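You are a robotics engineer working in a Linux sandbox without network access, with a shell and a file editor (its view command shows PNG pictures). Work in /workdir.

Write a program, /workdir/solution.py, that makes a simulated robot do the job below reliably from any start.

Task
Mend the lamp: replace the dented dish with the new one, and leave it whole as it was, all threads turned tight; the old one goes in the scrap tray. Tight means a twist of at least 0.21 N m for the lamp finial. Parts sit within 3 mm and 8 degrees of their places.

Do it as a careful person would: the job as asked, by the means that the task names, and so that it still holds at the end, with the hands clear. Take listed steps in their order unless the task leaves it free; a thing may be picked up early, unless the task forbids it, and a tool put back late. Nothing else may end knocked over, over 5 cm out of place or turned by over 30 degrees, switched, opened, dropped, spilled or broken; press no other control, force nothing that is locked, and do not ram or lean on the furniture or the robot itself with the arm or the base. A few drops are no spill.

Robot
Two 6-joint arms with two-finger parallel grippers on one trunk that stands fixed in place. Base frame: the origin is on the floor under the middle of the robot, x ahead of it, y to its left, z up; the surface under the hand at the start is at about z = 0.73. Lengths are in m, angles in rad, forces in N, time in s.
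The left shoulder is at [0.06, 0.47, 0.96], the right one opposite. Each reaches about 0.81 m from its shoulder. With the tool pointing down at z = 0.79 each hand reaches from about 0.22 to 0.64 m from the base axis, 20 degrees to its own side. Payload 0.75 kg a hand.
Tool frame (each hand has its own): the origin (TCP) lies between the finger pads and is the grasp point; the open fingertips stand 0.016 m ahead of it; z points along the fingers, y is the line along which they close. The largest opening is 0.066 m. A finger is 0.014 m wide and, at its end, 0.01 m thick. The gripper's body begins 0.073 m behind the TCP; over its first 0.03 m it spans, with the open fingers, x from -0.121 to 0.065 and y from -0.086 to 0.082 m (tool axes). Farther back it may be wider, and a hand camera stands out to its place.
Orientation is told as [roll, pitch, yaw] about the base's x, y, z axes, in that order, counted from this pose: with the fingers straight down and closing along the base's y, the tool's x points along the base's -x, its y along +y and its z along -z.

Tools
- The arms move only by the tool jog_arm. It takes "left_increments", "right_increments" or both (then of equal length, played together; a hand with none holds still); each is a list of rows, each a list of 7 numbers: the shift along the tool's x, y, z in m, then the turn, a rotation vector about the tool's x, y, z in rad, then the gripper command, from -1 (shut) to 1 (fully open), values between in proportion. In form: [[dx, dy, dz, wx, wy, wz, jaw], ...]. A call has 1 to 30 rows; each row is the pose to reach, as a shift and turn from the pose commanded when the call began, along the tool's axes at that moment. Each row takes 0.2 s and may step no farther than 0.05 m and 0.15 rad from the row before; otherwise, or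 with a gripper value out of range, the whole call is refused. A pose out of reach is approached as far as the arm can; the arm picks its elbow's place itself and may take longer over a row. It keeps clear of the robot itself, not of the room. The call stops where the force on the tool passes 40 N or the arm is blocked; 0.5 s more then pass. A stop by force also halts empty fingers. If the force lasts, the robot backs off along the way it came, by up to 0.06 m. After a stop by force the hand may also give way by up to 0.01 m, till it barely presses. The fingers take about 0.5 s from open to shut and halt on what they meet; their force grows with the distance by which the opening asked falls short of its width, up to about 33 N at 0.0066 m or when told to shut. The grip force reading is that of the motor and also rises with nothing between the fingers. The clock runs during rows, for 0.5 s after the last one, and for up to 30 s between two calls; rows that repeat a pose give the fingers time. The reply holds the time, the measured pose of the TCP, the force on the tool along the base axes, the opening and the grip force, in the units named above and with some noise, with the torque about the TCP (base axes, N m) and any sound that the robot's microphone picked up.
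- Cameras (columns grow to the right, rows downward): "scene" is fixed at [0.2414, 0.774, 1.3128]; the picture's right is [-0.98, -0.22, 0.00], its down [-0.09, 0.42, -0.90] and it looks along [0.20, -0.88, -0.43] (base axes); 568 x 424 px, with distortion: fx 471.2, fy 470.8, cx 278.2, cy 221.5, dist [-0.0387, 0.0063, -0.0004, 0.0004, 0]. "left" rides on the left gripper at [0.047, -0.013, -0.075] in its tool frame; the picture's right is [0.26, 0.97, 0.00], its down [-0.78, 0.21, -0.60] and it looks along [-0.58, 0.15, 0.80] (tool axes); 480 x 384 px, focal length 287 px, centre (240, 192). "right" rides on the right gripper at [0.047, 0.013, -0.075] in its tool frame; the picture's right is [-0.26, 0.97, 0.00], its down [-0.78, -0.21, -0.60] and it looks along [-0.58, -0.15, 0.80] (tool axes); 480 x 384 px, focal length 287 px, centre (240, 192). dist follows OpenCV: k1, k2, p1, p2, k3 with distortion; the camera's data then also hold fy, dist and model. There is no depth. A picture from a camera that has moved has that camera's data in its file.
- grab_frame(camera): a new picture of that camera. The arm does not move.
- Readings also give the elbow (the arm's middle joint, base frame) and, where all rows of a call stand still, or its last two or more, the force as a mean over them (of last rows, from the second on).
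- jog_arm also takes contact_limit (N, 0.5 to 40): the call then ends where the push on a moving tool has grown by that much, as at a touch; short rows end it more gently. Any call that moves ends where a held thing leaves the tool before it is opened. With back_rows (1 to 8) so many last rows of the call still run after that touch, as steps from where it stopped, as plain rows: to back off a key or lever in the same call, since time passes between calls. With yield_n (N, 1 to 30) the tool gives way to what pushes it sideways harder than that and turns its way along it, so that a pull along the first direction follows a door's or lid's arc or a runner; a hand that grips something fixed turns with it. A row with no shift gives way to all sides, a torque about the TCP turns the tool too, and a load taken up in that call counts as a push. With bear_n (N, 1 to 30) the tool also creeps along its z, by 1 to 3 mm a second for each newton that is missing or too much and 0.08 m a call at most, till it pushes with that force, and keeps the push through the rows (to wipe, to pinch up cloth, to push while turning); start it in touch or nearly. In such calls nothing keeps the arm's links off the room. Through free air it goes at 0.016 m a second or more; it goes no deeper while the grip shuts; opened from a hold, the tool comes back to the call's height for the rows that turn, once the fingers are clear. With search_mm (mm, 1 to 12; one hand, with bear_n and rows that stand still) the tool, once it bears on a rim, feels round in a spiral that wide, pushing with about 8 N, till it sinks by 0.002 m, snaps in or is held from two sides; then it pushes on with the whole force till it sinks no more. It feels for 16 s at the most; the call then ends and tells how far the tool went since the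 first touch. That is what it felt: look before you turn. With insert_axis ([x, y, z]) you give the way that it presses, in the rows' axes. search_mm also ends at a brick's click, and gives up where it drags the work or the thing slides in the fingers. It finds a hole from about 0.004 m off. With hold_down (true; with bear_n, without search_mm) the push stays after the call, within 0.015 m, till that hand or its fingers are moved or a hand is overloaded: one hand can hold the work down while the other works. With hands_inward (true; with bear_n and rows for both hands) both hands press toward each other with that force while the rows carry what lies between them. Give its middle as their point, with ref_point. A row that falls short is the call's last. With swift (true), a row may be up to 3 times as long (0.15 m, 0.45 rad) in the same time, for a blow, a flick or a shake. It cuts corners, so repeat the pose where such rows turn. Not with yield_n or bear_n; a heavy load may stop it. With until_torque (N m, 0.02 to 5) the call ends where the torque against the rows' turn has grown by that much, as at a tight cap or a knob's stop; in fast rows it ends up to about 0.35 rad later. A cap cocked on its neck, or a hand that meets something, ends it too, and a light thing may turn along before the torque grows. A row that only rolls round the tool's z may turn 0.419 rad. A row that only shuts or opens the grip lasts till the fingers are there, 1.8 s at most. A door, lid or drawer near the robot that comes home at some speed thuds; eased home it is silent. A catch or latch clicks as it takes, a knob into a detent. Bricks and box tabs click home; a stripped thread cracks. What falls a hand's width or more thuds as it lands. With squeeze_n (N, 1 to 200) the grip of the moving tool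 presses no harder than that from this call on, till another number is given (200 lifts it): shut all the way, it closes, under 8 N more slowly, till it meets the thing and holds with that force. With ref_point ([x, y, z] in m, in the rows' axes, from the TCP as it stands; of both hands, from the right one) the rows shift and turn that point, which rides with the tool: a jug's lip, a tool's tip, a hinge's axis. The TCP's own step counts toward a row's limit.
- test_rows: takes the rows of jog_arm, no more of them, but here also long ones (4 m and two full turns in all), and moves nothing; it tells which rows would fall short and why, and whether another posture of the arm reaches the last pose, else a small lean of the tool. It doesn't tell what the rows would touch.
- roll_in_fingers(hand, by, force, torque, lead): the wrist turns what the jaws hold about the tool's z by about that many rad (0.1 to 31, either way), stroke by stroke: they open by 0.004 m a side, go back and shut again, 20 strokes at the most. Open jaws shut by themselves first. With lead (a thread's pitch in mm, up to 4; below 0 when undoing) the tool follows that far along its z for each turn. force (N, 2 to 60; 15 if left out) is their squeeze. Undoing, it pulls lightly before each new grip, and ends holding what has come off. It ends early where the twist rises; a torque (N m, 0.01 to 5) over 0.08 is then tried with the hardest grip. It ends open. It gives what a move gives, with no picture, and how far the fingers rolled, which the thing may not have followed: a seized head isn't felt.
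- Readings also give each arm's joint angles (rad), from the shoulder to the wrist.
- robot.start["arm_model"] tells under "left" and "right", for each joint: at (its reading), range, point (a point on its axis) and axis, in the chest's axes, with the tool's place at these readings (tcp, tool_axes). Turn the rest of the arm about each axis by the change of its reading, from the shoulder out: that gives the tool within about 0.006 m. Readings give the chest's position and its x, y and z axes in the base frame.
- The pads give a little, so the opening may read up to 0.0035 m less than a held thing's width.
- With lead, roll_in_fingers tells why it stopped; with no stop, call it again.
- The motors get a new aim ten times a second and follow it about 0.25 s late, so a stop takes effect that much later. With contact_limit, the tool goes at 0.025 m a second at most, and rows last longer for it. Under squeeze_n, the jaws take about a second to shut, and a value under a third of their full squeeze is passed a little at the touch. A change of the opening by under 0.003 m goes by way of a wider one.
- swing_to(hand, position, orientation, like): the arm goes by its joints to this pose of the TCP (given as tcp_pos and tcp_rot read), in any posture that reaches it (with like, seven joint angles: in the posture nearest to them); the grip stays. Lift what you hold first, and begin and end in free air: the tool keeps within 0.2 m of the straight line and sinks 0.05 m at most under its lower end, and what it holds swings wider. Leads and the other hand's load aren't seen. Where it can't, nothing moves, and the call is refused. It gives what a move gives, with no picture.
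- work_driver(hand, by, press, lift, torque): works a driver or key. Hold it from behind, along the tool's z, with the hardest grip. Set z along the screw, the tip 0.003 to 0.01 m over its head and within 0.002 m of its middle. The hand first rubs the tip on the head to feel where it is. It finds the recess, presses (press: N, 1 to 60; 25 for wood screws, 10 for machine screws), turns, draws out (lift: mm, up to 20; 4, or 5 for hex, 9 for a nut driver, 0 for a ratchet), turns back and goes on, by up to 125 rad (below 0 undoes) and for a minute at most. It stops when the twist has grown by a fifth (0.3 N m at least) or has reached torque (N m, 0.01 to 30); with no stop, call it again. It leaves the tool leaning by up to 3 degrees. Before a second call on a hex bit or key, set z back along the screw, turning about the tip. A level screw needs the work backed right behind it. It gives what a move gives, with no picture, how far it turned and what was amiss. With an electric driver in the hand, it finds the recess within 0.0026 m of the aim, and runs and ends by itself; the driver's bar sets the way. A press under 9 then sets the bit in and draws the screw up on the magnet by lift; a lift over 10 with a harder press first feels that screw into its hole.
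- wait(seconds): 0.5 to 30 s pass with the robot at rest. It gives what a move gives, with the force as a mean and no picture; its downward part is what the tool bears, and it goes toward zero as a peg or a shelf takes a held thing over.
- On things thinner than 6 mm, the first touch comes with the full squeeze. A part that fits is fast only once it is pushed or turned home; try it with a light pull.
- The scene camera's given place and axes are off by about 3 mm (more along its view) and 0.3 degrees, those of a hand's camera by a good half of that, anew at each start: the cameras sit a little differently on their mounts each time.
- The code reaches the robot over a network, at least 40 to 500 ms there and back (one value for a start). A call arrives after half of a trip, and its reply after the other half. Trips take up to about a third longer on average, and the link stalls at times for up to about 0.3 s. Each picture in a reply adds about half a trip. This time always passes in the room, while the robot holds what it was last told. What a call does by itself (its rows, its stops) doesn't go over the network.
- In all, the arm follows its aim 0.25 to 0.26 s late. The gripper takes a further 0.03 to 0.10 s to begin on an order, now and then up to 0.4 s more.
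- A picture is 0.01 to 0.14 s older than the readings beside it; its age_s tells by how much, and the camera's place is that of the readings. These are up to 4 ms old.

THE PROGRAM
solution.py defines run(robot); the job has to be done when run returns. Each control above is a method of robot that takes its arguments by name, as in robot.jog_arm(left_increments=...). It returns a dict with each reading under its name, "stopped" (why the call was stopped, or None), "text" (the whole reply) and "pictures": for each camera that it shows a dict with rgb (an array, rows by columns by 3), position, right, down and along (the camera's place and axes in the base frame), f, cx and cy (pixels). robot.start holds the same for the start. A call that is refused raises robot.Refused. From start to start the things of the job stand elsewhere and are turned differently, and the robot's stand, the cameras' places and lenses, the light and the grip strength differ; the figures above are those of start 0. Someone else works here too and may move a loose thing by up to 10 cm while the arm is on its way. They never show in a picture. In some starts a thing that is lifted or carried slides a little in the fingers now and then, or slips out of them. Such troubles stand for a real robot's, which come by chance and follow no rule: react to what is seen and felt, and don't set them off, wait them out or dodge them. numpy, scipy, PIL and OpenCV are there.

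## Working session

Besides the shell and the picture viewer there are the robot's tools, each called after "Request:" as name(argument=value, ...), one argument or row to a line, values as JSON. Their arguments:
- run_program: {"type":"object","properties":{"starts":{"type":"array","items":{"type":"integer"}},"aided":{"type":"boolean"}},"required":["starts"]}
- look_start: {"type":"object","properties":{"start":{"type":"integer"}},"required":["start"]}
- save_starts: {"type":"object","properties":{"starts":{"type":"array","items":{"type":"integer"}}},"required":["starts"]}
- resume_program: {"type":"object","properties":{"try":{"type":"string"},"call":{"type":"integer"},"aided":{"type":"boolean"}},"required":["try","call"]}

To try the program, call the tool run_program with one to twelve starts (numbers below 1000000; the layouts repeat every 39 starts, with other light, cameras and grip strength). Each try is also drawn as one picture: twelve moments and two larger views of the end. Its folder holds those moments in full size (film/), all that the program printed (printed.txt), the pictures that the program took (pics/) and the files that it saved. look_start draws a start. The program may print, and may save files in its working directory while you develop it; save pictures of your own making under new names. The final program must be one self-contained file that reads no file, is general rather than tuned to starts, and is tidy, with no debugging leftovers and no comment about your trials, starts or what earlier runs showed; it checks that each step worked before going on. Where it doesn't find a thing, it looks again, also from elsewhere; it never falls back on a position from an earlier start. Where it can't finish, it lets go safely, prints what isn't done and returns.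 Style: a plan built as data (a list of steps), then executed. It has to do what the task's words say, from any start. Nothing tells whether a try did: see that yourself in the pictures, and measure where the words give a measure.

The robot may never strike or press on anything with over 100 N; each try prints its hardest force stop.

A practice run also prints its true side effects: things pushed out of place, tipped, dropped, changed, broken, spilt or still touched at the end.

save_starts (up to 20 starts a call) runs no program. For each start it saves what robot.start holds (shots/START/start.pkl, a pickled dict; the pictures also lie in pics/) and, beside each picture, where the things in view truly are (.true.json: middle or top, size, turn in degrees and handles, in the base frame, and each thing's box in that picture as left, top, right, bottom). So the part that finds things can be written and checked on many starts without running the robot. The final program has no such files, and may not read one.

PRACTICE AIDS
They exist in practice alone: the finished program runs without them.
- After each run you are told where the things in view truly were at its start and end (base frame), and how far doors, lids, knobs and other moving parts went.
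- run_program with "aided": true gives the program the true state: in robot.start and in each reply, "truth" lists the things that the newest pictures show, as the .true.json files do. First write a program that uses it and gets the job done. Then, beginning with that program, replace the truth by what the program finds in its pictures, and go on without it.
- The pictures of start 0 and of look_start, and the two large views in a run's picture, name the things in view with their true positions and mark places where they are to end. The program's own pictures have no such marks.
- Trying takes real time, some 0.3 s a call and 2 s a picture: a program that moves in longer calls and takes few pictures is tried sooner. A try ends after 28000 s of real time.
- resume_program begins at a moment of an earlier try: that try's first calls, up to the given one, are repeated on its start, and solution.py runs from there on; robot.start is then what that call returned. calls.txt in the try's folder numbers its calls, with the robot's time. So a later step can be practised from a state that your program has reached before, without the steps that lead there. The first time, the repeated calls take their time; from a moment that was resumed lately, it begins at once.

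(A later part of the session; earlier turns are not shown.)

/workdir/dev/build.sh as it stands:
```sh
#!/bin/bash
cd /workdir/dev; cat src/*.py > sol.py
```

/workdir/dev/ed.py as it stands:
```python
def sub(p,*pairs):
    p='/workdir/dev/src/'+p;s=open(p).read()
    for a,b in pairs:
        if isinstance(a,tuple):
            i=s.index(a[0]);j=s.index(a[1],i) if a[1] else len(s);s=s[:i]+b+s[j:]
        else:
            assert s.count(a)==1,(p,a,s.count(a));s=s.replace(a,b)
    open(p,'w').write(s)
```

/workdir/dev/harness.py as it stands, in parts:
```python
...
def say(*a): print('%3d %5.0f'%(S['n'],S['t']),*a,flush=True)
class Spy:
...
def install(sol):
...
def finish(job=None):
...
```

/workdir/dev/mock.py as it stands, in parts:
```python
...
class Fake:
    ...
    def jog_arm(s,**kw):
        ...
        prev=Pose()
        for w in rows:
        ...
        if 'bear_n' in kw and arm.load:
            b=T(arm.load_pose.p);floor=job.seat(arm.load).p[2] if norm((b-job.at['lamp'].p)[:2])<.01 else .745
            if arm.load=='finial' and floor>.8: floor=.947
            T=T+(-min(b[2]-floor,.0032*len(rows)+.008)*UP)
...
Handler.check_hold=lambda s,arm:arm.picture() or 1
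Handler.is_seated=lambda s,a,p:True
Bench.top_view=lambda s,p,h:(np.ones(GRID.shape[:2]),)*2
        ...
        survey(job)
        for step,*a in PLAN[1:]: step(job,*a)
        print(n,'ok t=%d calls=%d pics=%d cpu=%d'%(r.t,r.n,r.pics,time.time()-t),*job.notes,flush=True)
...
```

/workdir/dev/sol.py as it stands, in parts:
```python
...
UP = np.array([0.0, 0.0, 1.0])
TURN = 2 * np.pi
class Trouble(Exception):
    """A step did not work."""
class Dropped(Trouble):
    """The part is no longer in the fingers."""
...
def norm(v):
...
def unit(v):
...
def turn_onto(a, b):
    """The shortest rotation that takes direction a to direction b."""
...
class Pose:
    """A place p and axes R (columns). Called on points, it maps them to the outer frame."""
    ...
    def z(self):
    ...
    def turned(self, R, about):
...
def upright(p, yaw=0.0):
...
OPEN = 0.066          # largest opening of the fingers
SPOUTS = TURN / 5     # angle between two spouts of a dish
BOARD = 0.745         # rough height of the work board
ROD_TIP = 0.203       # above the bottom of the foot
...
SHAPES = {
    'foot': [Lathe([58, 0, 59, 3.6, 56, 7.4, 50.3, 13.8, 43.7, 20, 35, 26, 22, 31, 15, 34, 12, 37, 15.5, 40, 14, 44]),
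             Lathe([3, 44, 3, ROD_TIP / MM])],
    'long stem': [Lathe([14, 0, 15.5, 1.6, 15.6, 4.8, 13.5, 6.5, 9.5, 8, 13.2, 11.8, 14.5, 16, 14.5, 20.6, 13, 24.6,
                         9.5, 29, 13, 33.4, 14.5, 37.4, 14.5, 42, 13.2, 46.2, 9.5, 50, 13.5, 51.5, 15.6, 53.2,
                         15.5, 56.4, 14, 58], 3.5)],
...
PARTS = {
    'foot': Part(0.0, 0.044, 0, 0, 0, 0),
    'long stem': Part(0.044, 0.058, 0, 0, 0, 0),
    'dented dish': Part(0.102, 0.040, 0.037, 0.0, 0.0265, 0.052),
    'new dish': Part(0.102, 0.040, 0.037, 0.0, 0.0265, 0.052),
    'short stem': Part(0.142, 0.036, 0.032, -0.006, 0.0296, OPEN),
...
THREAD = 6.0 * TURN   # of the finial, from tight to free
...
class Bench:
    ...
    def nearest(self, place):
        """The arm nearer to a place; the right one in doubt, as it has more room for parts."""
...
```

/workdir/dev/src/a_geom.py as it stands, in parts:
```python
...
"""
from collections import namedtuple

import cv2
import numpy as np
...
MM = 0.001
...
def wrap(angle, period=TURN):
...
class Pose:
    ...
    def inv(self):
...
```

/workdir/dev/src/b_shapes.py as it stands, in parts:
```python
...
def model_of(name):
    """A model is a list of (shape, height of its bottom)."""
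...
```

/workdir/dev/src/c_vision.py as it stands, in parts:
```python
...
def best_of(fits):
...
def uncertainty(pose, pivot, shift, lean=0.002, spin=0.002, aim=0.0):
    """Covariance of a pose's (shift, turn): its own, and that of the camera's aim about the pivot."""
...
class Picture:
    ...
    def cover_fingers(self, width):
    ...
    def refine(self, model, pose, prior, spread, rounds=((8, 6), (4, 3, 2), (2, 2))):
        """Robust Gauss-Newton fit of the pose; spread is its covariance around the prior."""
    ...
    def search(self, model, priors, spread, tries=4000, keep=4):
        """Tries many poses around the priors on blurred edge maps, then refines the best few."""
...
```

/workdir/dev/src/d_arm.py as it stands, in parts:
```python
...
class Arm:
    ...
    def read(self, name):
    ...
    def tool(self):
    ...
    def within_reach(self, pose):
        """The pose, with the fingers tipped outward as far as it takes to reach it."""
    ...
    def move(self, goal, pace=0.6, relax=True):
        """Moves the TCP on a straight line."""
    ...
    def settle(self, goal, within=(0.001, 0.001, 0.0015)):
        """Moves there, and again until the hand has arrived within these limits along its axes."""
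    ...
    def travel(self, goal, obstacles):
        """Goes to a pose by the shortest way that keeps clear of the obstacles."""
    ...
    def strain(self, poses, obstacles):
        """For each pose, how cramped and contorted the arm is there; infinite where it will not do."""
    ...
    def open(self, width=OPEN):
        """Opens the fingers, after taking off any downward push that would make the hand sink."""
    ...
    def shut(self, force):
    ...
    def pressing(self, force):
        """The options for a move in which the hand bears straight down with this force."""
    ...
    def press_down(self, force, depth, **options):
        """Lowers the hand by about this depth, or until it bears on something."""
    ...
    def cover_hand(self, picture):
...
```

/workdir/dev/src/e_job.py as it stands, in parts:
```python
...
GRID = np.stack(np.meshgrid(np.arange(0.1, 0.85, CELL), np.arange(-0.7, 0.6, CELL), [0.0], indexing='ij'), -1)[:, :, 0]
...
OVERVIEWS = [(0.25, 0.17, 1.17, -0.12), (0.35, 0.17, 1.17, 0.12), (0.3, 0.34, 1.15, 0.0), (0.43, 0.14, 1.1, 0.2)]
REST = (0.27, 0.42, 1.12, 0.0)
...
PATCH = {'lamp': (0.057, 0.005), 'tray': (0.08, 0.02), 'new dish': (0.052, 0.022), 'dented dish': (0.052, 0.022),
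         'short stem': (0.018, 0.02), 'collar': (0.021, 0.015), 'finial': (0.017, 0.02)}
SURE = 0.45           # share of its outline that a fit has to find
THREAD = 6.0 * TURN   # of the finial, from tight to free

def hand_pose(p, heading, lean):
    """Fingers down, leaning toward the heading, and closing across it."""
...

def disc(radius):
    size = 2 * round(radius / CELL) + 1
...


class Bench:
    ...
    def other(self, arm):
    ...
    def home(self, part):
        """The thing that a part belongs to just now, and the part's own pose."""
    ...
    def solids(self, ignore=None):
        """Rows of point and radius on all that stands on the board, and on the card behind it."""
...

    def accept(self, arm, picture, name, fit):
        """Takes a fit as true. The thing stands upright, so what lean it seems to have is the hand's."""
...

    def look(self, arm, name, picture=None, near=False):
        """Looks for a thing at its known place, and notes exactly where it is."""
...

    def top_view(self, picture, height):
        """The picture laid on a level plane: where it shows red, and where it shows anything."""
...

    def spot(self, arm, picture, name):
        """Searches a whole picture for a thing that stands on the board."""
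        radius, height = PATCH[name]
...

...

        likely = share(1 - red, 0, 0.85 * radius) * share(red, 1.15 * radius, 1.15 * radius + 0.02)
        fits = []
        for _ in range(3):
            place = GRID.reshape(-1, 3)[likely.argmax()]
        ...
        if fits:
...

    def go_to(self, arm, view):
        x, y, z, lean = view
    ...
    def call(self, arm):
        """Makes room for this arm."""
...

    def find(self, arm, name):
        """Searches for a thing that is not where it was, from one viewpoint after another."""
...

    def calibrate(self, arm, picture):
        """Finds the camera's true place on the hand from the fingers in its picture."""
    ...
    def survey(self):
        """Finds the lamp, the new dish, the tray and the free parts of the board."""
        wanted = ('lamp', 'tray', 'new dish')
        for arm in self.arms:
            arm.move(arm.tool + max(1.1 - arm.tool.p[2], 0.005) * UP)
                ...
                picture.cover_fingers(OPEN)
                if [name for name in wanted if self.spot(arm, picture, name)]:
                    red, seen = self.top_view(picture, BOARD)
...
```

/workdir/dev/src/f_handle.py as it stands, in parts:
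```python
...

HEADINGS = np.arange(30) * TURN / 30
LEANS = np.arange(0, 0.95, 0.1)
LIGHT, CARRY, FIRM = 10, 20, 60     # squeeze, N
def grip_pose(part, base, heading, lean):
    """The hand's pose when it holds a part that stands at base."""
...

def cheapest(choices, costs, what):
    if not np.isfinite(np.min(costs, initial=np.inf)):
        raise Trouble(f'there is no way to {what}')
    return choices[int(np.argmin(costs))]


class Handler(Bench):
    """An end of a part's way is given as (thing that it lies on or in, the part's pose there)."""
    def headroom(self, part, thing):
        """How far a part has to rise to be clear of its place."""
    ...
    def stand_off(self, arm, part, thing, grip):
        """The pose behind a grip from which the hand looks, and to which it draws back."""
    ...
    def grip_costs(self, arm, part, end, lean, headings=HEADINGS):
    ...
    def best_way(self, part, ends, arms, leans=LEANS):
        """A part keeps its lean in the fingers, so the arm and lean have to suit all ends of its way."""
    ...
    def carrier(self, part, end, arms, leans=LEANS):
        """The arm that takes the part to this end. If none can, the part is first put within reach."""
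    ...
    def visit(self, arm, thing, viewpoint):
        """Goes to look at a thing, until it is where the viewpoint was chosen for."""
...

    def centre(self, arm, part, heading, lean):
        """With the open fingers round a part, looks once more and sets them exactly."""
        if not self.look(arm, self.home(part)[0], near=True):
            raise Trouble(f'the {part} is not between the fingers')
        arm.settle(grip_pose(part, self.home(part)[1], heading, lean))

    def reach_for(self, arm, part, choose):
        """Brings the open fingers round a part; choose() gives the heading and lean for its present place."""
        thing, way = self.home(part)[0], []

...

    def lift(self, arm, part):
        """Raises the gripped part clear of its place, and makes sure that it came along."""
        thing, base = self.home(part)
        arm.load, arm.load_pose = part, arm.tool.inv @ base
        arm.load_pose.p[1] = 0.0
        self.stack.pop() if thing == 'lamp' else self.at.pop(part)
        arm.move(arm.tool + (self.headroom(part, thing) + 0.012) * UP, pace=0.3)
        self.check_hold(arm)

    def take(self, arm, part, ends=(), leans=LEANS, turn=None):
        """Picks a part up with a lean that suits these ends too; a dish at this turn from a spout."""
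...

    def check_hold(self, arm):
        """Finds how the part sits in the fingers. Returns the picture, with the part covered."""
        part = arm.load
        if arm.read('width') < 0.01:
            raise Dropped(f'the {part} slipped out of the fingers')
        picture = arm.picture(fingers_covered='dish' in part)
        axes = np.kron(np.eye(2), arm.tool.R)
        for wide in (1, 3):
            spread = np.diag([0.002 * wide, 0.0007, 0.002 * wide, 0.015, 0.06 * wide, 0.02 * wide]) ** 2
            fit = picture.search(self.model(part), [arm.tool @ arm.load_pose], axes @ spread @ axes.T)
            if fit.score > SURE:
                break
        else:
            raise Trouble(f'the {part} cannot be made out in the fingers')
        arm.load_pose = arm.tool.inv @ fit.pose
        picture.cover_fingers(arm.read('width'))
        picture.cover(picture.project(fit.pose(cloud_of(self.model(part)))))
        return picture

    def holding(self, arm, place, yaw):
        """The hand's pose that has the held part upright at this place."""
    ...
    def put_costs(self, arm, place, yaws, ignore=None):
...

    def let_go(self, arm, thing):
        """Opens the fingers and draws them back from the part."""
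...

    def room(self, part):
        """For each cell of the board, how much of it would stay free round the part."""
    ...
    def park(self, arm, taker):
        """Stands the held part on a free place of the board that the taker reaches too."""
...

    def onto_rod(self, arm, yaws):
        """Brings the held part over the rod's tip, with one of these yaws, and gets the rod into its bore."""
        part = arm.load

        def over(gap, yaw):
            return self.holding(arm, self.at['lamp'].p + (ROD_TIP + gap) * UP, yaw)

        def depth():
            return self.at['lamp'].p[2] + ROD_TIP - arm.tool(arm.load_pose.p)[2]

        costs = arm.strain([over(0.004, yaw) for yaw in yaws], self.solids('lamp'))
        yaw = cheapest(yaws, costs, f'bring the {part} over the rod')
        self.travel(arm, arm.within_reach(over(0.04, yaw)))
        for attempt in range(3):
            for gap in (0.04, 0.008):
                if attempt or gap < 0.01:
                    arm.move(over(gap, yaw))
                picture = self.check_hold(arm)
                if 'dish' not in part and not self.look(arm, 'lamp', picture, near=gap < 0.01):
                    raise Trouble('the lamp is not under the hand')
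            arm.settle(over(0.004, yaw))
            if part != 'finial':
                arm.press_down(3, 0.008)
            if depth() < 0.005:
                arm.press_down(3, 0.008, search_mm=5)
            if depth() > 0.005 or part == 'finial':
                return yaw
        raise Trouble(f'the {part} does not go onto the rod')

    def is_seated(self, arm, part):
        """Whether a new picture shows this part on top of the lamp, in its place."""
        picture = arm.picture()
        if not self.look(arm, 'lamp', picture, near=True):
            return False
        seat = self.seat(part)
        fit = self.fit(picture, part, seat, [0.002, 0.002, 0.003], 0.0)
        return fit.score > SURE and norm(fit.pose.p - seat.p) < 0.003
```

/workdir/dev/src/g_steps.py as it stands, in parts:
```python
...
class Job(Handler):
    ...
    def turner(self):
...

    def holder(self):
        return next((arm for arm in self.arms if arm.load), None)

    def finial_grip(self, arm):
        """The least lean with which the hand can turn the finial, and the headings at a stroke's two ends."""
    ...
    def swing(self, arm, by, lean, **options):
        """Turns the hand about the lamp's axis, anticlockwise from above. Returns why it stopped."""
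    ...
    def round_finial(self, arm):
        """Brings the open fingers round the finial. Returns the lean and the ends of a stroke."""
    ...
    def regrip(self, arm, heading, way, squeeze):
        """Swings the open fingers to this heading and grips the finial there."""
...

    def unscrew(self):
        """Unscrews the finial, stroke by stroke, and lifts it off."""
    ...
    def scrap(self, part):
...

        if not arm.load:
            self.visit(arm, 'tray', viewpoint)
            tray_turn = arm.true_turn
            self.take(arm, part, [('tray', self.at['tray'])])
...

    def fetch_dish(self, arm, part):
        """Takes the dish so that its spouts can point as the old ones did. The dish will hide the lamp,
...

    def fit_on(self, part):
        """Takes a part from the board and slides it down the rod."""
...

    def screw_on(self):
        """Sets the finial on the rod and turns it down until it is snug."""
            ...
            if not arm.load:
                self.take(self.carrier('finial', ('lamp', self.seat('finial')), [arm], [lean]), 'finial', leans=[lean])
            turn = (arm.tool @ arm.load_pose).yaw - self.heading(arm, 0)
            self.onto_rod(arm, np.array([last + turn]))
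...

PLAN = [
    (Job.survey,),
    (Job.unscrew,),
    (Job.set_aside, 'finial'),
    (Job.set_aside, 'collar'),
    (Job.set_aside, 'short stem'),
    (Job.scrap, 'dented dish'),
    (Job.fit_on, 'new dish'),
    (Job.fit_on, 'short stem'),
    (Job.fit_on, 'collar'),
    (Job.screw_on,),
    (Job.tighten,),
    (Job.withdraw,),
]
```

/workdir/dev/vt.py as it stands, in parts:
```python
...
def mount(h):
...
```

View /workdir/dev/s.png

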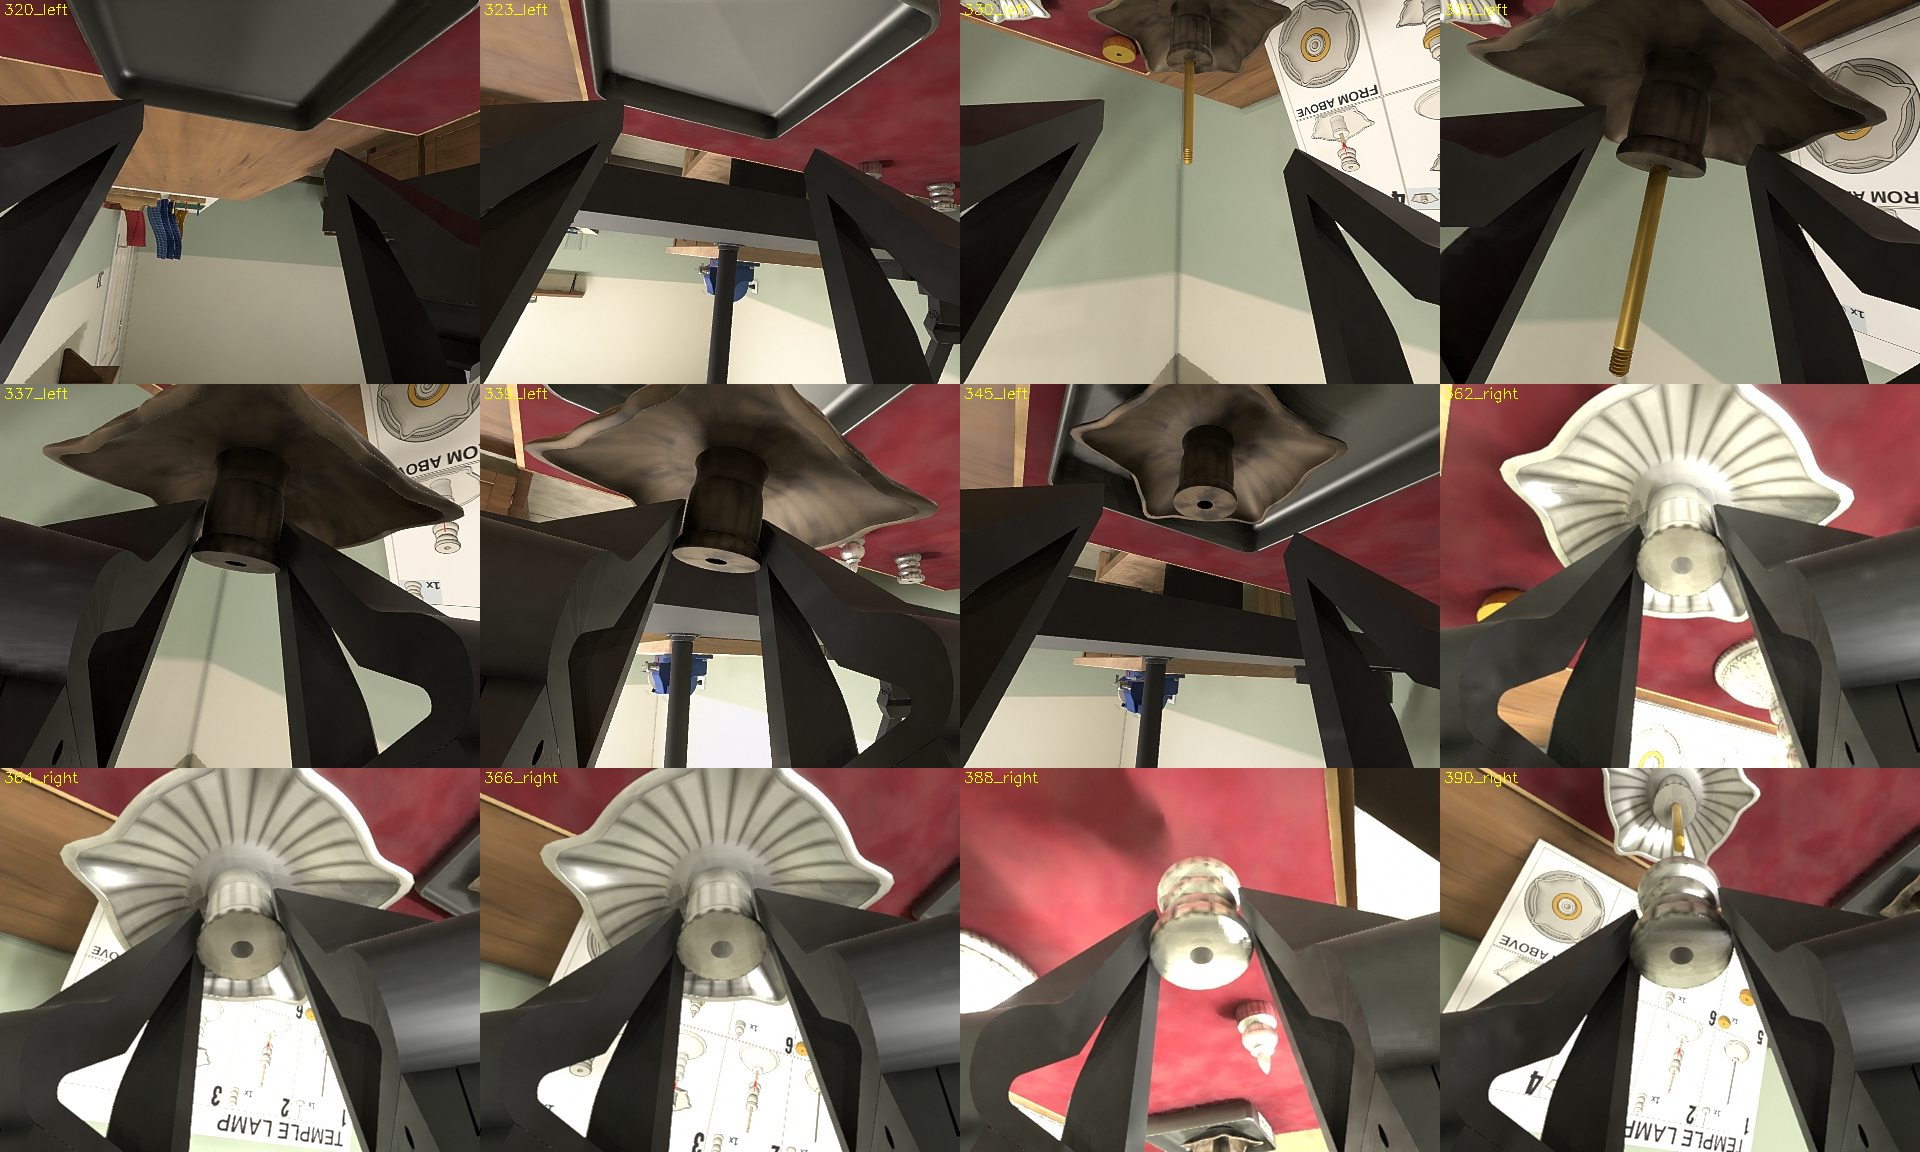

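```bash
cd /workdir/dev; cp -r src src_bak1; cat > /tmp/e1.py <<'EOF'
from ed import sub
sub('e_job.py',
("SURE = 0.45           # share of its outline that a fit has to find\n",
"""# What a fit needs in a search of the whole board: score, on_red and merit.
CONVINCING = {'lamp': (0.45, 0.0, 30), 'tray': (0.62, 0.45, 25), 'new dish': (0.45, 0.2, 25), 'dented dish': (0.4, 0.0, 25),
              'short stem': (0.55, 0.4, 15), 'collar': (0.55, 0.4, 15), 'finial': (0.55, 0.4, 15)}
SURE = 0.45           # the score that a fit needs near a known place
HEADINGS = np.arange(30) * TURN / 30
"""),
("def disc(radius):", '''def cheapest(choices, costs, what):
    if not np.isfinite(np.min(costs, initial=np.inf)):
        raise Trouble(f'there is no way to {what}')
    return choices[int(np.argmin(costs))]


def disc(radius):'''),
("    def spot(self, arm, picture, name):\n        \"\"\"Searches a whole picture for a thing that stands on the board.\"\"\"",
 "    def spot(self, picture, name):\n        \"\"\"Searches a whole picture for a thing that stands on the board. Returns its fit, or None.\"\"\""),
(("        fits = []\n        for _ in range(3):","    def go_to"),
'''        for other, pose in self.at.items():
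            if other not in (name, 'tray') and name != 'tray':
                likely[norm((GRID - pose.p)[..., :2]) < PATCH[other][0]] = 0
        fits = []
        for _ in range(3):
            place = GRID.reshape(-1, 3)[likely.argmax()]
            if likely.max() < 0.2:
                break
            likely[norm(GRID - place) < radius] = 0
            fit = self.fit(picture, name, upright(place + BOARD * UP), [0.008, 0.008, 0.006], 0.035, any_yaw=True)
            if all(np.greater((fit.score, fit.on_red, fit.merit), CONVINCING[name])):
                fits.append(fit)
        return best_of(fits) if fits else None

    def overlook(self, arm, name):
        """A pose from which the hand's camera has the whole of a low thing in view."""
        aim = arm.mount(0.27 * unit(np.array([0, -0.28, 1])))
        hands = [hand_pose([0, 0, 0], heading, lean) for lean in (0.0, 0.2, 0.4) for heading in HEADINGS]
        poses = [hand + (self.at[name].p - hand(aim)) for hand in hands]
        costs = arm.strain(poses, self.solids()) + 3 * (1 + np.array([hand.z[2] for hand in hands]))
        return cheapest(poses, costs, f'look at the {name}')

'''),
(("    def find(self","    def calibrate"),
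'''    def sight(self, arm, name):
        """Searches a new picture for a thing, and notes where it is."""
        picture = arm.picture()
        fit = self.spot(picture, name)
        if fit:
            self.accept(arm, picture, name, fit)
        return bool(fit)

    def find(self, arm, name):
        """Searches for a thing that is not where it was, from one viewpoint after another."""
        if self.sight(arm, name):
            return
        for seeker in (arm, self.other(arm)):
            for view in OVERVIEWS:
                self.go_to(seeker, view)
                if self.sight(seeker, name):
                    self.call(arm)
                    return
            self.go_to(seeker, REST)
        raise Trouble(f'the {name} is nowhere to be seen')

'''),
("        wanted = ('lamp', 'tray', 'new dish')\n","        merits = {'lamp': 0, 'tray': 0, 'new dish': 0}\n"),
(("                if [name for name in wanted",None),
'''                for name in merits:
                    fit = self.spot(picture, name)
                    if fit and fit.merit > merits[name]:
                        merits[name] = fit.merit
                        self.accept(arm, picture, name, fit)
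                    elif fit:
                        self.level_hand(arm, picture, fit)
                red, seen = self.top_view(picture, BOARD)
                self.bare |= cv2.morphologyEx(np.uint8(red * seen > 0.6), cv2.MORPH_OPEN, np.uint8(disc(0.01))) > 0
            if number and all(merits.values()):
                return
        raise Trouble('not found: ' + ', '.join(name for name in merits if not merits[name]))

'''),
(("    def accept(self","    def look("),
'''    def level_hand(self, arm, picture, fit):
        """A thing stands upright, so what lean it seems to have is the hand's. Returns its true pose."""
        level = turn_onto(fit.pose.z, UP)
        arm.true_turn = level @ arm.true_turn
        picture.tool, picture.camera = (pose.turned(level, picture.tool.p) for pose in (picture.tool, picture.camera))
        return fit.pose.turned(level, picture.tool.p)

    def accept(self, arm, picture, name, fit):
        self.at[name] = self.level_hand(arm, picture, fit)

'''),
)
sub('f_handle.py',
("HEADINGS = np.arange(30) * TURN / 30\n",""),
(("def cheapest(","class Handler"),""),
(("    def centre(self","    def reach_for"),
'''    def centre(self, arm, part, heading, lean):
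        """With the open fingers round a part, looks once more and sets them exactly."""
        thing, before = self.home(part)
        if not self.look(arm, thing, near=True) or norm(self.home(part)[1].p - before.p) > 0.012:
            raise Trouble(f'the {part} is not between the fingers')
        arm.settle(grip_pose(part, self.home(part)[1], heading, lean),
                   (0.0005, 0.001, 0.002) if thing == 'lamp' and part == 'finial' else (0.001, 0.001, 0.0015))

'''),
(("    def check_hold","    def holding"),
'''    def check_hold(self, arm):
        """Finds how the part sits in the fingers. Returns the picture, with the hand and the part covered."""
        part = arm.load
        if arm.read('width') < 0.01:
            raise Dropped(f'the {part} slipped out of the fingers')
        picture = arm.picture(covered=False)
        if 'dish' in part:
            picture.cover_fingers(arm.read('width'))
        axes = np.kron(np.eye(2), arm.tool.R)
        same, slid = (picture.search(model_of(part), [arm.tool @ arm.load_pose], axes @ np.diag(spread) ** 2 @ axes.T)
                      for spread in ([0.0015, 0.0007, 0.0015, 0.015, 0.02, 0.02], [0.005, 0.0007, 0.005, 0.015, 0.18, 0.06]))
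        fit = slid if slid.score > same.score + 0.06 else same
        if fit.score < 0.3:
            raise Trouble(f'the {part} cannot be made out in the fingers')
        arm.load_pose = arm.tool.inv @ fit.pose
        arm.cover_hand(picture)
        return picture

'''),
)
EOF
python /tmp/e1.py; bash build.sh
cat > /tmp/ev_seat.py <<'EOF'
import sys; sys.path.insert(0,'/workdir/dev')
from data import *
dirs=sorted(glob.glob('/workdir/runs/01[78]_start*'))
order=['foot','long stem','dented dish','short stem','collar','finial']
seen=set()
for F in fits(dirs,lambda F:F['names'][0]=='foot' and F['fit'][2]>.45):
    key=(F['dir'],F['pic'])
    if key in seen: continue
    seen.add(key)
    names=list(dict.fromkeys(F['names']));top=names[-1]
    if top=='finial' and F['pic']>40: continue
    P=picture(F['file'],F);lamp=Pose(*F['fit'][:2])
    h=(P.tool.p-lamp.p)[2]
    if h>.36: continue
    out=[]
    k=len(names)-1
    for part in order[k:k+2]:
        seat=lamp@Pose([0,0,PARTS[part].seat])
        f=P.refine(model_of(part),seat,seat,uncertainty(seat,P.tool.p,[.001,.001,.001],spin=.05),((3,2),(2,2)))
        out.append('%-11s %.2f n%3d m%4.0f d%.1f'%(part,f.score,f.count,f.merit,1000*norm(f.pose.p-seat.p)))
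    print(F['dir'][-10:],F['pic'],'h%.3f'%h,' | ABSENT '.join(out))
EOF
python /tmp/ev_seat.py
```

```text
017_start0 13 h0.293 finial      0.61 n186 m  75 d0.0
017_start0 15 h0.218 finial      0.65 n302 m 168 d0.2
017_start0 19 h0.218 finial      0.63 n304 m 123 d0.1
017_start0 27 h0.210 finial      0.65 n312 m 133 d0.2
017_start0 37 h0.218 finial      0.70 n306 m 147 d1.1
017_start0 88 h0.250 collar      0.76 n156 m 112 d0.1 | ABSENT finial      0.02 n235 m -54 d0.8
017_start0 90 h0.200 collar      0.67 n232 m 141 d0.0 | ABSENT finial      0.03 n350 m -78 d0.4
017_start0 107 h0.248 short stem  0.64 n151 m  59 d0.3 | ABSENT collar      0.15 n156 m -16 d0.8
017_start0 109 h0.169 short stem  0.52 n306 m 108 d0.2 | ABSENT collar      0.12 n297 m -40 d0.7
018_start0 13 h0.293 finial      0.60 n184 m  74 d0.1
018_start0 15 h0.217 finial      0.61 n305 m 159 d0.1
018_start0 22 h0.217 finial      0.61 n298 m 115 d0.1
018_start0 33 h0.213 finial      0.63 n311 m 124 d0.2
018_start0 101 h0.252 collar      0.73 n151 m 105 d0.1 | ABSENT finial      0.02 n230 m -53 d0.3
018_start0 103 h0.197 collar      0.68 n237 m 147 d0.0 | ABSENT finial      0.04 n358 m -75 d0.4
018_start0 119 h0.250 short stem  0.61 n148 m  53 d0.2 | ABSENT collar      0.14 n157 m -17 d0.9
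018_start0 121 h0.168 short stem  0.52 n302 m 105 d0.3 | ABSENT collar      0.13 n303 m -38 d1.4
018_start0 140 h0.207 dented dish 0.48 n300 m 103 d0.5 | ABSENT short stem  0.09 n199 m -31 d0.5
018_start0 142 h0.229 dented dish 0.45 n258 m  79 d0.4 | ABSENT short stem  0.16 n185 m -15 d0.7
018_start0 145 h0.141 dented dish 0.50 n483 m 148 d0.6 | ABSENT short stem  0.09 n324 m -53 d0.3
018_start1 13 h0.296 finial      0.64 n180 m  89 d0.3
018_start1 15 h0.286 finial      0.69 n201 m 115 d0.4
018_start1 17 h0.214 finial      0.67 n322 m 157 d0.1
018_start1 24 h0.221 finial      0.71 n297 m 156 d0.0
018_start1 35 h0.206 finial      0.68 n336 m 152 d0.2
018_start1 102 h0.249 collar      0.74 n162 m 116 d0.0 | ABSENT finial      0.06 n243 m -45 d1.1
018_start1 104 h0.201 collar      0.69 n244 m 136 d0.0 | ABSENT finial      0.07 n343 m -62 d0.6
018_start1 124 h0.240 short stem  0.64 n172 m  68 d0.5 | ABSENT collar      0.12 n171 m -22 d0.3
018_start1 126 h0.171 short stem  0.55 n334 m 116 d0.7 | ABSENT collar      0.08 n266 m -44 d0.7
018_start1 156 h0.251 dented dish 0.68 n269 m 165 d0.6 | ABSENT short stem  0.20 n167 m  -7 d1.2
018_start1 159 h0.138 dented dish 0.51 n506 m 186 d0.2 | ABSENT short stem  0.11 n412 m -58 d1.3
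018_start2 13 h0.294 finial      0.60 n185 m  65 d0.3
018_start2 15 h0.212 finial      0.65 n319 m 183 d0.3
018_start2 22 h0.213 finial      0.61 n316 m 115 d0.3
018_start2 30 h0.211 finial      0.60 n320 m 117 d0.2
018_start2 36 h0.221 finial      0.69 n295 m 135 d0.8
018_start2 97 h0.251 collar      0.72 n152 m  98 d0.1 | ABSENT finial      0.02 n231 m -53 d0.6
018_start2 99 h0.197 collar      0.74 n235 m 183 d0.0 | ABSENT finial      0.04 n353 m -75 d0.5
018_start2 112 h0.250 short stem  0.58 n146 m  48 d0.5 | ABSENT collar      0.15 n155 m -12 d0.1
018_start2 114 h0.167 short stem  0.55 n303 m 114 d0.6 | ABSENT collar      0.10 n335 m -50 d1.0
018_start8 13 h0.299 finial      0.65 n179 m  78 d0.0
018_start8 15 h0.211 finial      0.65 n307 m 122 d0.1
018_start8 19 h0.216 finial      0.62 n297 m 108 d0.1
018_start8 29 h0.197 finial      0.60 n344 m 119 d0.2
018_start8 39 h0.215 finial      0.61 n298 m 108 d0.5
018_start8 237 h0.250 collar      0.74 n158 m  95 d0.2 | ABSENT finial      0.08 n236 m -39 d1.4
018_start8 239 h0.200 collar      0.71 n242 m 130 d0.1 | ABSENT finial      0.02 n344 m -79 d0.2
018_start8 256 h0.250 short stem  0.65 n158 m  64 d0.4 | ABSENT collar      0.17 n157 m -13 d0.4
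018_start8 258 h0.169 short stem  0.53 n330 m  98 d0.7 | ABSENT collar      0.09 n318 m -52 d1.0
018_start8 285 h0.221 dented dish 0.60 n257 m 103 d0.3 | ABSENT short stem  0.09 n203 m -33 d0.2
018_start8 288 h0.143 dented dish 0.55 n474 m 148 d0.3 | ABSENT short stem  0.11 n330 m -47 d0.5
018_start8 304 h0.283 long stem   0.42 n 54 m   9 d0.9 | ABSENT dented dish 0.08 n192 m -30 d0.5
018_start8 306 h0.242 long stem   0.38 n105 m  13 d0.5 | ABSENT dented dish 0.10 n269 m -41 d0.6
018_start8 331 h0.247 short stem  0.28 n167 m   7 d1.3 | ABSENT collar      0.22 n159 m  -5 d0.5
018_start8 342 h0.274 short stem  0.26 n140 m   1 d1.3 | ABSENT collar      0.15 n114 m -11 d0.8
018_start8 344 h0.241 short stem  0.27 n142 m   2 d1.1 | ABSENT collar      0.15 n116 m -11 d0.5
018_start8 355 h0.246 collar      0.27 n160 m   3 d1.4 | ABSENT finial      0.10 n236 m -36 d0.8Traceback (most recent call last):
  File "/tmp/e1.py", line 1, in <module>
    from ed import sub
ModuleNotFoundError: No module named 'ed'
```

```bash
cd /workdir/dev; PYTHONPATH=. python /tmp/e1.py; bash build.sh
cat > /tmp/ev_seat.py <<'EOF'
import sys; sys.path.insert(0,'/workdir/dev')
from data import *
dirs=sorted(glob.glob('/workdir/runs/01[78]_start*'))
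seen=set()
for F in fits(dirs,lambda F:F['names'][0]=='foot' and F['fit'][2]>.45):
    key=(F['dir'],F['pic'])
    if key in seen: continue
    seen.add(key)
    names=list(dict.fromkeys(F['names']))
    dish='dented dish'
    if 'new dish' in names: names.remove('dented dish');dish='new dish'
    order=['foot','long stem',dish,'short stem','collar','finial']
    if names[-1]=='finial' and F['pic']>20: continue
    P=picture(F['file'],F);lamp=Pose(*F['fit'][:2])
    h=(P.tool.p-lamp.p)[2]
    if h>.36 or h<.2: continue
    out=[]
    for k in range(2,7):
        m=[(s,PARTS[p].seat) for p in order[:k] for s in SHAPES[p]]
        f=P.refine(m,lamp,lamp,uncertainty(lamp,P.tool.p,[.001,.001,.001],spin=.02),((2,2),))
        out.append(('[%4.0f]' if k==len(names) else ' %4.0f ')%f.merit)
    print(F['dir'][-10:],F['pic'],'h%.3f'%h,*out)
EOF
python /tmp/ev_seat.py
```

```text
017_start0 13 h0.293   -34     93     87    147  [ 225]
017_start0 15 h0.218   -37    103    115    220  [ 400]
017_start0 19 h0.218   -53     63     70    175  [ 307]
017_start0 88 h0.250   -19     93     96  [ 226]   137 
017_start0 90 h0.200   -57     68     82  [ 265]   140 
017_start0 107 h0.248   -13    177  [ 229]   114     67 
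018_start0 13 h0.293   -31    101     95    157  [ 237]
018_start0 15 h0.217   -43     94    103    201  [ 373]
018_start0 101 h0.252   -18    102    111  [ 237]   153 
018_start0 119 h0.250   -16    168  [ 217]   105     59 
018_start0 140 h0.207     6  [ 127]    71     43      8 
018_start0 142 h0.229     9  [ 105]    60     28    -10 
018_start1 13 h0.296   -27     62     70    130  [ 224]
018_start1 15 h0.286   -30     61     63    122  [ 244]
018_start1 17 h0.214   -43    123    124    241  [ 409]
018_start1 102 h0.249   -40     77     86  [ 230]   137 
018_start1 104 h0.201   -45     83    115  [ 287]   184 
018_start1 124 h0.240   -27    157  [ 216]   113     60 
018_start1 156 h0.251    -8  [ 190]   141     76     23 
018_start2 13 h0.294   -26     94     94    159  [ 227]
018_start2 15 h0.212   -52     70     58    163  [ 350]
018_start2 97 h0.251   -29    109    105  [ 230]   141 
018_start2 112 h0.250   -30    153  [ 197]   117     76 
018_start8 13 h0.299   -28     49     67    132  [ 212]
018_start8 15 h0.211   -57     77    112    223  [ 351]
018_start8 19 h0.216   -42     85    111    216  [ 326]
018_start8 237 h0.250   -40     77     94  [ 216]   143 
018_start8 256 h0.250   -25    148  [ 219]   133     79 
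018_start8 285 h0.221    19  [ 132]    65     34     -3 
018_start8 304 h0.283 [ 119]     8    -29    -31    -73 
018_start8 306 h0.242 [ 161]     1    -43    -57   -117 
018_start8 331 h0.247    -8  [ 203]   165    125     81 
018_start8 342 h0.274    -2  [ 136]    94     70     58 
018_start8 344 h0.241   -19  [ 138]    98     85     77 
018_start8 355 h0.246   -32    150  [ 186]   126     86 
```

```bash
cd /workdir/dev; cat > /tmp/e2.py <<'EOF'
from ed import sub
sub('f_handle.py',
(("    def lift(self","    def take("),
'''    def lift(self, arm, part):
        """Raises the gripped part clear of its place, and makes sure that it came along."""
        thing, base = self.home(part)
        arm.load, arm.load_pose = part, arm.tool.inv @ base
        arm.load_pose.p[1] = 0.0
        self.stack.pop() if thing == 'lamp' else self.at.pop(part)
        arm.move(arm.tool + (self.headroom(part, thing) + 0.012) * UP, pace=0.3)
        self.check_hold(arm)

'''),
(("    def let_go(self","    def room("),
'''    def height_over(self, arm, place):
        return arm.tool(arm.load_pose.p)[2] - place[2]

    def let_go(self, arm, thing):
        """Opens the fingers and draws them back from the part."""
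        part, arm.load = arm.load, None
        arm.open(PARTS[part].opening)
        arm.move(self.stand_off(arm, part, thing, arm.tool))
        if PARTS[part].opening < OPEN:
            arm.open()

    def lower(self, arm, place):
        """Lowers the held part until it rests, which has to be at the height of this place."""
        for _ in range(2):
            arm.press_down(3, max(self.height_over(arm, place), 0) + 0.012)
            if self.height_over(arm, place) < 0.005:
                return
        if self.height_over(arm, place) > 0.009:
            raise Trouble(f'the {arm.load} meets something {self.height_over(arm, place):.3f} m above its place')

    def set_down(self, arm, place, yaw):
        """Stands the held part on what is below it, at about this place."""
        part = arm.load
        arm.settle(self.holding(arm, place + 0.014 * UP, yaw), 0.003)
        self.lower(arm, place)
        self.at[part] = upright(arm.tool(arm.load_pose.p), yaw)
        self.let_go(arm, part)
        if not self.look(arm, part, near=True):
            self.at.pop(part)
            raise Trouble(f'the {part} does not stand where it was put')

'''),
(("    def onto_rod(self",None),
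'''    def onto_rod(self, arm, yaws):
        """Brings the held part over the rod's tip, with one of these yaws, and gets the rod into its bore."""
        part = arm.load

        def tip():
            return self.at['lamp'].p + ROD_TIP * UP

        def over(gap, yaw):
            return self.holding(arm, tip() + gap * UP, yaw)

        costs = arm.strain([over(0.004, yaw) for yaw in yaws], self.solids('lamp'))
        yaw = cheapest(yaws, costs, f'bring the {part} over the rod')
        self.travel(arm, arm.within_reach(over(0.04, yaw)))
        for attempt in range(3):
            for gap in (0.04, 0.008):
                if attempt or gap < 0.01:
                    arm.move(over(gap, yaw))
                picture = self.check_hold(arm)
                if 'dish' not in part and not self.look(arm, 'lamp', picture, near=gap < 0.01):
                    raise Trouble('the lamp is not under the hand')
            arm.settle(over(0.004, yaw))
            if part != 'finial':
                arm.press_down(3, 0.008)
            if self.height_over(arm, tip()) > -0.005:
                arm.press_down(3, 0.008, search_mm=5)
            if self.height_over(arm, tip()) < -0.005 or part == 'finial':
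                return yaw
        raise Trouble(f'the {part} does not go onto the rod')

    def is_seated(self, arm, part):
        """Whether a new picture shows the lamp with this part on top or without it. The stack follows."""
        picture, fits = arm.picture(), []
        below = [name for name in self.stack if name != part]
        for self.stack in (below, below + [part]):
            fits.append(self.fit(picture, 'lamp', self.at['lamp'], [0.006, 0.006, 0.004], 0.025, any_yaw='dish' in part))
        seated = bool(fits[1].merit > fits[0].merit)
        self.stack = below + [part] * seated
        if fits[seated].score > SURE:
            self.accept(arm, picture, 'lamp', fits[seated])
        return seated

    def free_hand(self, arm):
        """Takes the hand out of where a step broke off: straight up with a part, backward without."""
        if arm.load and arm.read('width') > 0.01:
            rise = BOARD + ROD_TIP + 0.03 - arm.tool(arm.load_pose.p)[2]
            arm.move(arm.tool + np.clip(rise, 0.01, 0.12) * UP, pace=0.3)
            return
        arm.load = None
        arm.open(min(OPEN, arm.read('width') + 0.026))
        if arm.tool.p[2] < BOARD + 0.29:
            arm.move(arm.tool + -0.075 * arm.tool.z)
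        arm.open()

    def locate(self, part):
        """Finds a part that has gone astray: back on the lamp, or standing on the board."""
        arm, seat = self.call(self.nearest(self.at['lamp'].p)), ('lamp', self.seat(part))
        lean = self.best_way(part, [seat], [arm])[1]
        heading = cheapest(HEADINGS, self.grip_costs(arm, part, seat, lean), 'look at the lamp')
        self.travel(arm, self.stand_off(arm, part, 'lamp', grip_pose(part, seat[1], heading, lean)))
        fits_next = abs(PARTS[part].seat - PARTS[self.stack[-1]].seat - PARTS[self.stack[-1]].height) < MM
        if not (fits_next and self.is_seated(arm, part)):
            self.find(arm, part)

    def recover(self):
        """After a failed step: leaves the hands empty and clear, and every part at a known place."""
        for arm in self.arms:
            self.free_hand(arm)
        for arm in self.arms:
            if arm.load:
                self.park(arm, arm)
        for part in PARTS:
            if part not in self.stack and part not in self.at:
                self.locate(part)
'''))
sub('g_steps.py',
("""    def holder(self):
        return next((arm for arm in self.arms if arm.load), None)

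""",""),
(("    def unscrew(self","    def fetch_dish"),
'''    def unscrew(self, arm):
        """Unscrews the finial, stroke by stroke, and lifts it off with a grip too light to lift the lamp."""
        lean, first, last = way = self.round_finial(arm)
        if not self.undone:
            self.regrip(arm, first, way, FIRM)
            arm.press_down(8, 0.01)
            self.swing(arm, 1.2, lean, **arm.pressing(8))
            self.undone = 1.2
            arm.open()
        left = max(THREAD + 1.5 - self.undone, TURN / 2)
        strokes = int(np.ceil(left / (last - first)))
        for stroke in range(strokes):
            if stroke:
                arm.open()
            self.regrip(arm, first, way, CARRY)
            self.swing(arm, left / strokes, lean)
            self.undone += left / strokes
        arm.shut(LIGHT)
        self.lift(arm, 'finial')
        arm.shut(CARRY)

    def set_aside(self, part):
        """Takes the top part off the lamp and stands it on the board."""
        if part in self.stack:
            arm = self.turner()
            self.unscrew(arm) if part == 'finial' else self.take(arm, part)
            self.park(arm, arm)

    def in_tray(self, part):
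        return part in self.at and np.abs(self.at['tray'].inv(self.at[part].p)).max() < 0.025

    def scrap(self, part):
        """Takes the top part off the lamp and lays it in the tray."""
        if part in self.stack:
            self.spouts = self.at['lamp'].yaw
        arm = self.carrier(part, ('tray', self.at['tray']), self.arms)
        self.visit(arm, 'tray', lambda: self.overlook(arm, 'tray'))
        if self.in_tray(part):
            return
        tray_turn = arm.true_turn
        self.take(arm, part, [('tray', self.at['tray'])])
        arm.true_turn = tray_turn
        place = self.at['tray'].p + 0.004 * UP
        yaw = cheapest(HEADINGS, self.put_costs(arm, place, HEADINGS, 'tray'), 'reach the tray')
        self.travel(arm, self.holding(arm, place + 0.08 * UP, yaw))
        self.check_hold(arm)
        self.set_down(arm, place, yaw)
        self.visit(arm, 'tray', lambda: self.overlook(arm, 'tray'))
        if not self.look(arm, part) or not self.in_tray(part):
            raise Trouble(f'the {part} does not lie in the tray')

'''),
(("    def fit_on(self","    def screw_on"),
'''    def points_right(self):
        return abs(wrap(self.at['lamp'].yaw - self.spouts, SPOUTS)) < 0.12

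    def fit_on(self, part):
        """Takes a part from the board and slides it down the rod."""
        dish = 'dish' in part
        if part in self.stack and (not dish or self.points_right()):
            return
        self.set_aside(part)
        end = 'lamp', self.seat(part)
        arm = self.carrier(part, end, self.arms)
        self.fetch_dish(arm, part) if dish else self.take(arm, part, [end])
        yaw = self.onto_rod(arm, self.spouts + SPOUTS * np.arange(5) if dish else HEADINGS)
        arm.move(arm.tool + min(0.006 - self.height_over(arm, self.seat(part).p), 0) * UP, pace=0.3)
        self.lower(arm, self.seat(part).p)
        if dish:
            self.at['lamp'] = upright(self.at['lamp'].p, yaw)
        self.let_go(arm, 'lamp')
        if not self.is_seated(arm, part) or dish and not self.points_right():
            raise Trouble(f'the {part} does not sit in its place')

'''),
("""            if not arm.load:
                self.take(self.carrier('finial', ('lamp', self.seat('finial')), [arm], [lean]), 'finial', leans=[lean])
""","""            self.take(self.carrier('finial', ('lamp', self.seat('finial')), [arm], [lean]), 'finial', leans=[lean])
"""),
(("PLAN = [",None),
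'''PLAN = [
    ('find the lamp, the new dish and the tray', Job.survey),
    ('unscrew the finial', Job.set_aside, 'finial'),
    ('take off the collar', Job.set_aside, 'collar'),
    ('take off the short stem', Job.set_aside, 'short stem'),
    ('lay the dented dish in the tray', Job.scrap, 'dented dish'),
    ('put on the new dish', Job.fit_on, 'new dish'),
    ('put on the short stem', Job.fit_on, 'short stem'),
    ('put on the collar', Job.fit_on, 'collar'),
    ('screw on the finial', Job.screw_on),
    ('tighten the finial', Job.tighten),
    ('take the hands away', Job.withdraw),
]
TRIES = 5


def attempt(robot, name, *actions):
    """Runs the actions in turn. Tells whether they all worked."""
    try:
        for action in actions:
            action()
    except (Trouble, robot.Refused) as trouble:
        print(f'Could not {name}: {trouble}')
        return False
    return True


def run(robot):
    job = Job(robot)
    for number, (name, step, *arguments) in enumerate(PLAN):
        action = partial(step, job, *arguments)
        if not any(attempt(robot, name, *[job.recover] * bool(k), action) for k in range(TRIES)):
            attempt(robot, 'let go', job.empty_hands, job.withdraw)
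            print('Not done: ' + '; '.join(name for name, *_ in PLAN[number:]))
            return
    print('The lamp is mended.')
'''))
sub('f_handle.py',
(("    def recover(self",None),
'''    def empty_hands(self):
        for arm in self.arms:
            self.free_hand(arm)
        for arm in self.arms:
            if arm.load:
                self.park(arm, arm)

    def recover(self):
        """After a failed step: leaves the hands empty and clear, and every part at a known place."""
        self.empty_hands()
        if all(name in self.at for name in ('lamp', 'tray')):
            for part in PARTS:
                if part not in self.stack and part not in self.at:
                    self.locate(part)

'''))
sub('a_geom.py',("from collections import namedtuple\n","from collections import namedtuple\nfrom functools import partial\n"))
EOF
PYTHONPATH=. python /tmp/e2.py; bash build.sh
cat > driver.py <<'EOF'
import sys,traceback; sys.path.insert(0,'/workdir/dev')
import harness as H, sol
def run(robot):
    H.install(sol); robot=H.Spy(robot); jobs=[]
    init=sol.Job.__init__
    def keep(s,r): init(s,r); jobs.append(s)
    sol.Job.__init__=keep
    att=sol.attempt
    def attempt(robot,name,*a):
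        H.say('=====',name); H.finish(jobs[0]); return att(robot,name,*a)
    sol.attempt=attempt
    try: sol.run(robot)
    except Exception: traceback.print_exc(file=sys.stdout)
    H.finish(jobs[0])
EOF
cp driver.py ../solution.py
python - <<'EOF'
s=open('/workdir/dev/mock.py').read()
s=s.replace("for step,*a in PLAN[1:]: step(job,*a)","for _,step,*a in PLAN[1:]: step(job,*a)")
s=s.replace("Handler.is_seated=lambda s,a,p:True","Handler.is_seated=lambda s,a,p:s.stack.append(p) or True")
s=s.replace("else .745\n","else .745\n")
open('/workdir/dev/mock.py','w').write(s)
EOF
(OMP_NUM_THREADS=1 python mock.py 0 22 & OMP_NUM_THREADS=1 python mock.py 8 35; wait)
```

```text
Traceback (most recent call last):
  File "/workdir/dev/mock.py", line 55, in <module>
    r=Fake(n);job=r.job=Job(r);job.T=truth(n);job.notes=[];t=time.time()
  File "/workdir/dev/mock.py", line 9, in __init__
    s.start=pickle.load(open(f'shots/{n}/start.pkl','rb'));s.r={k:v for k,v in s.start.items() if k.startswith(('left_','right_'))};s.r['stopped']=None;s.t=0;s.n=0;s.pics=0;s.mingap=1
                        ~~~~^^^^^^^^^^^^^^^^^^^^^^^^^^^^^
FileNotFoundError: [Errno 2] No such file or directory: 'shots/8/start.pkl'
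Traceback (most recent call last):
  File "/workdir/dev/mock.py", line 55, in <module>
    r=Fake(n);job=r.job=Job(r);job.T=truth(n);job.notes=[];t=time.time()
  File "/workdir/dev/mock.py", line 9, in __init__
    s.start=pickle.load(open(f'shots/{n}/start.pkl','rb'));s.r={k:v for k,v in s.start.items() if k.startswith(('left_','right_'))};s.r['stopped']=None;s.t=0;s.n=0;s.pics=0;s.mingap=1
                        ~~~~^^^^^^^^^^^^^^^^^^^^^^^^^^^^^
FileNotFoundError: [Errno 2] No such file or directory: 'shots/0/start.pkl'
```

```bash
cd /workdir; (OMP_NUM_THREADS=1 python dev/mock.py 0 22 & OMP_NUM_THREADS=1 python dev/mock.py 8 35; wait)
```

```text
0 ok t=486 calls=177 pics=63 cpu=38 fin:r0.00 col:r0.00 sho:r0.00 den:l0.70 new:r0.10 sho:r0.00 col:r0.00 fin:r0.00
8 ok t=968 calls=320 pics=97 cpu=52 fin:r0.12 col:r0.10 sho:r0.10 den:l0.80 new:r0.10 sho:r0.10 col:r0.10 fin:r0.12
22 FAIL scrap ['dented dish'] there is no way to put the dented dish down fin:r0.20 col:r0.20 sho:r0.20 den:r0.20
35 FAIL scrap ['dented dish'] there is no way to put the dented dish down fin:r0.00 col:r0.00 sho:r0.00 den:r0.00
```

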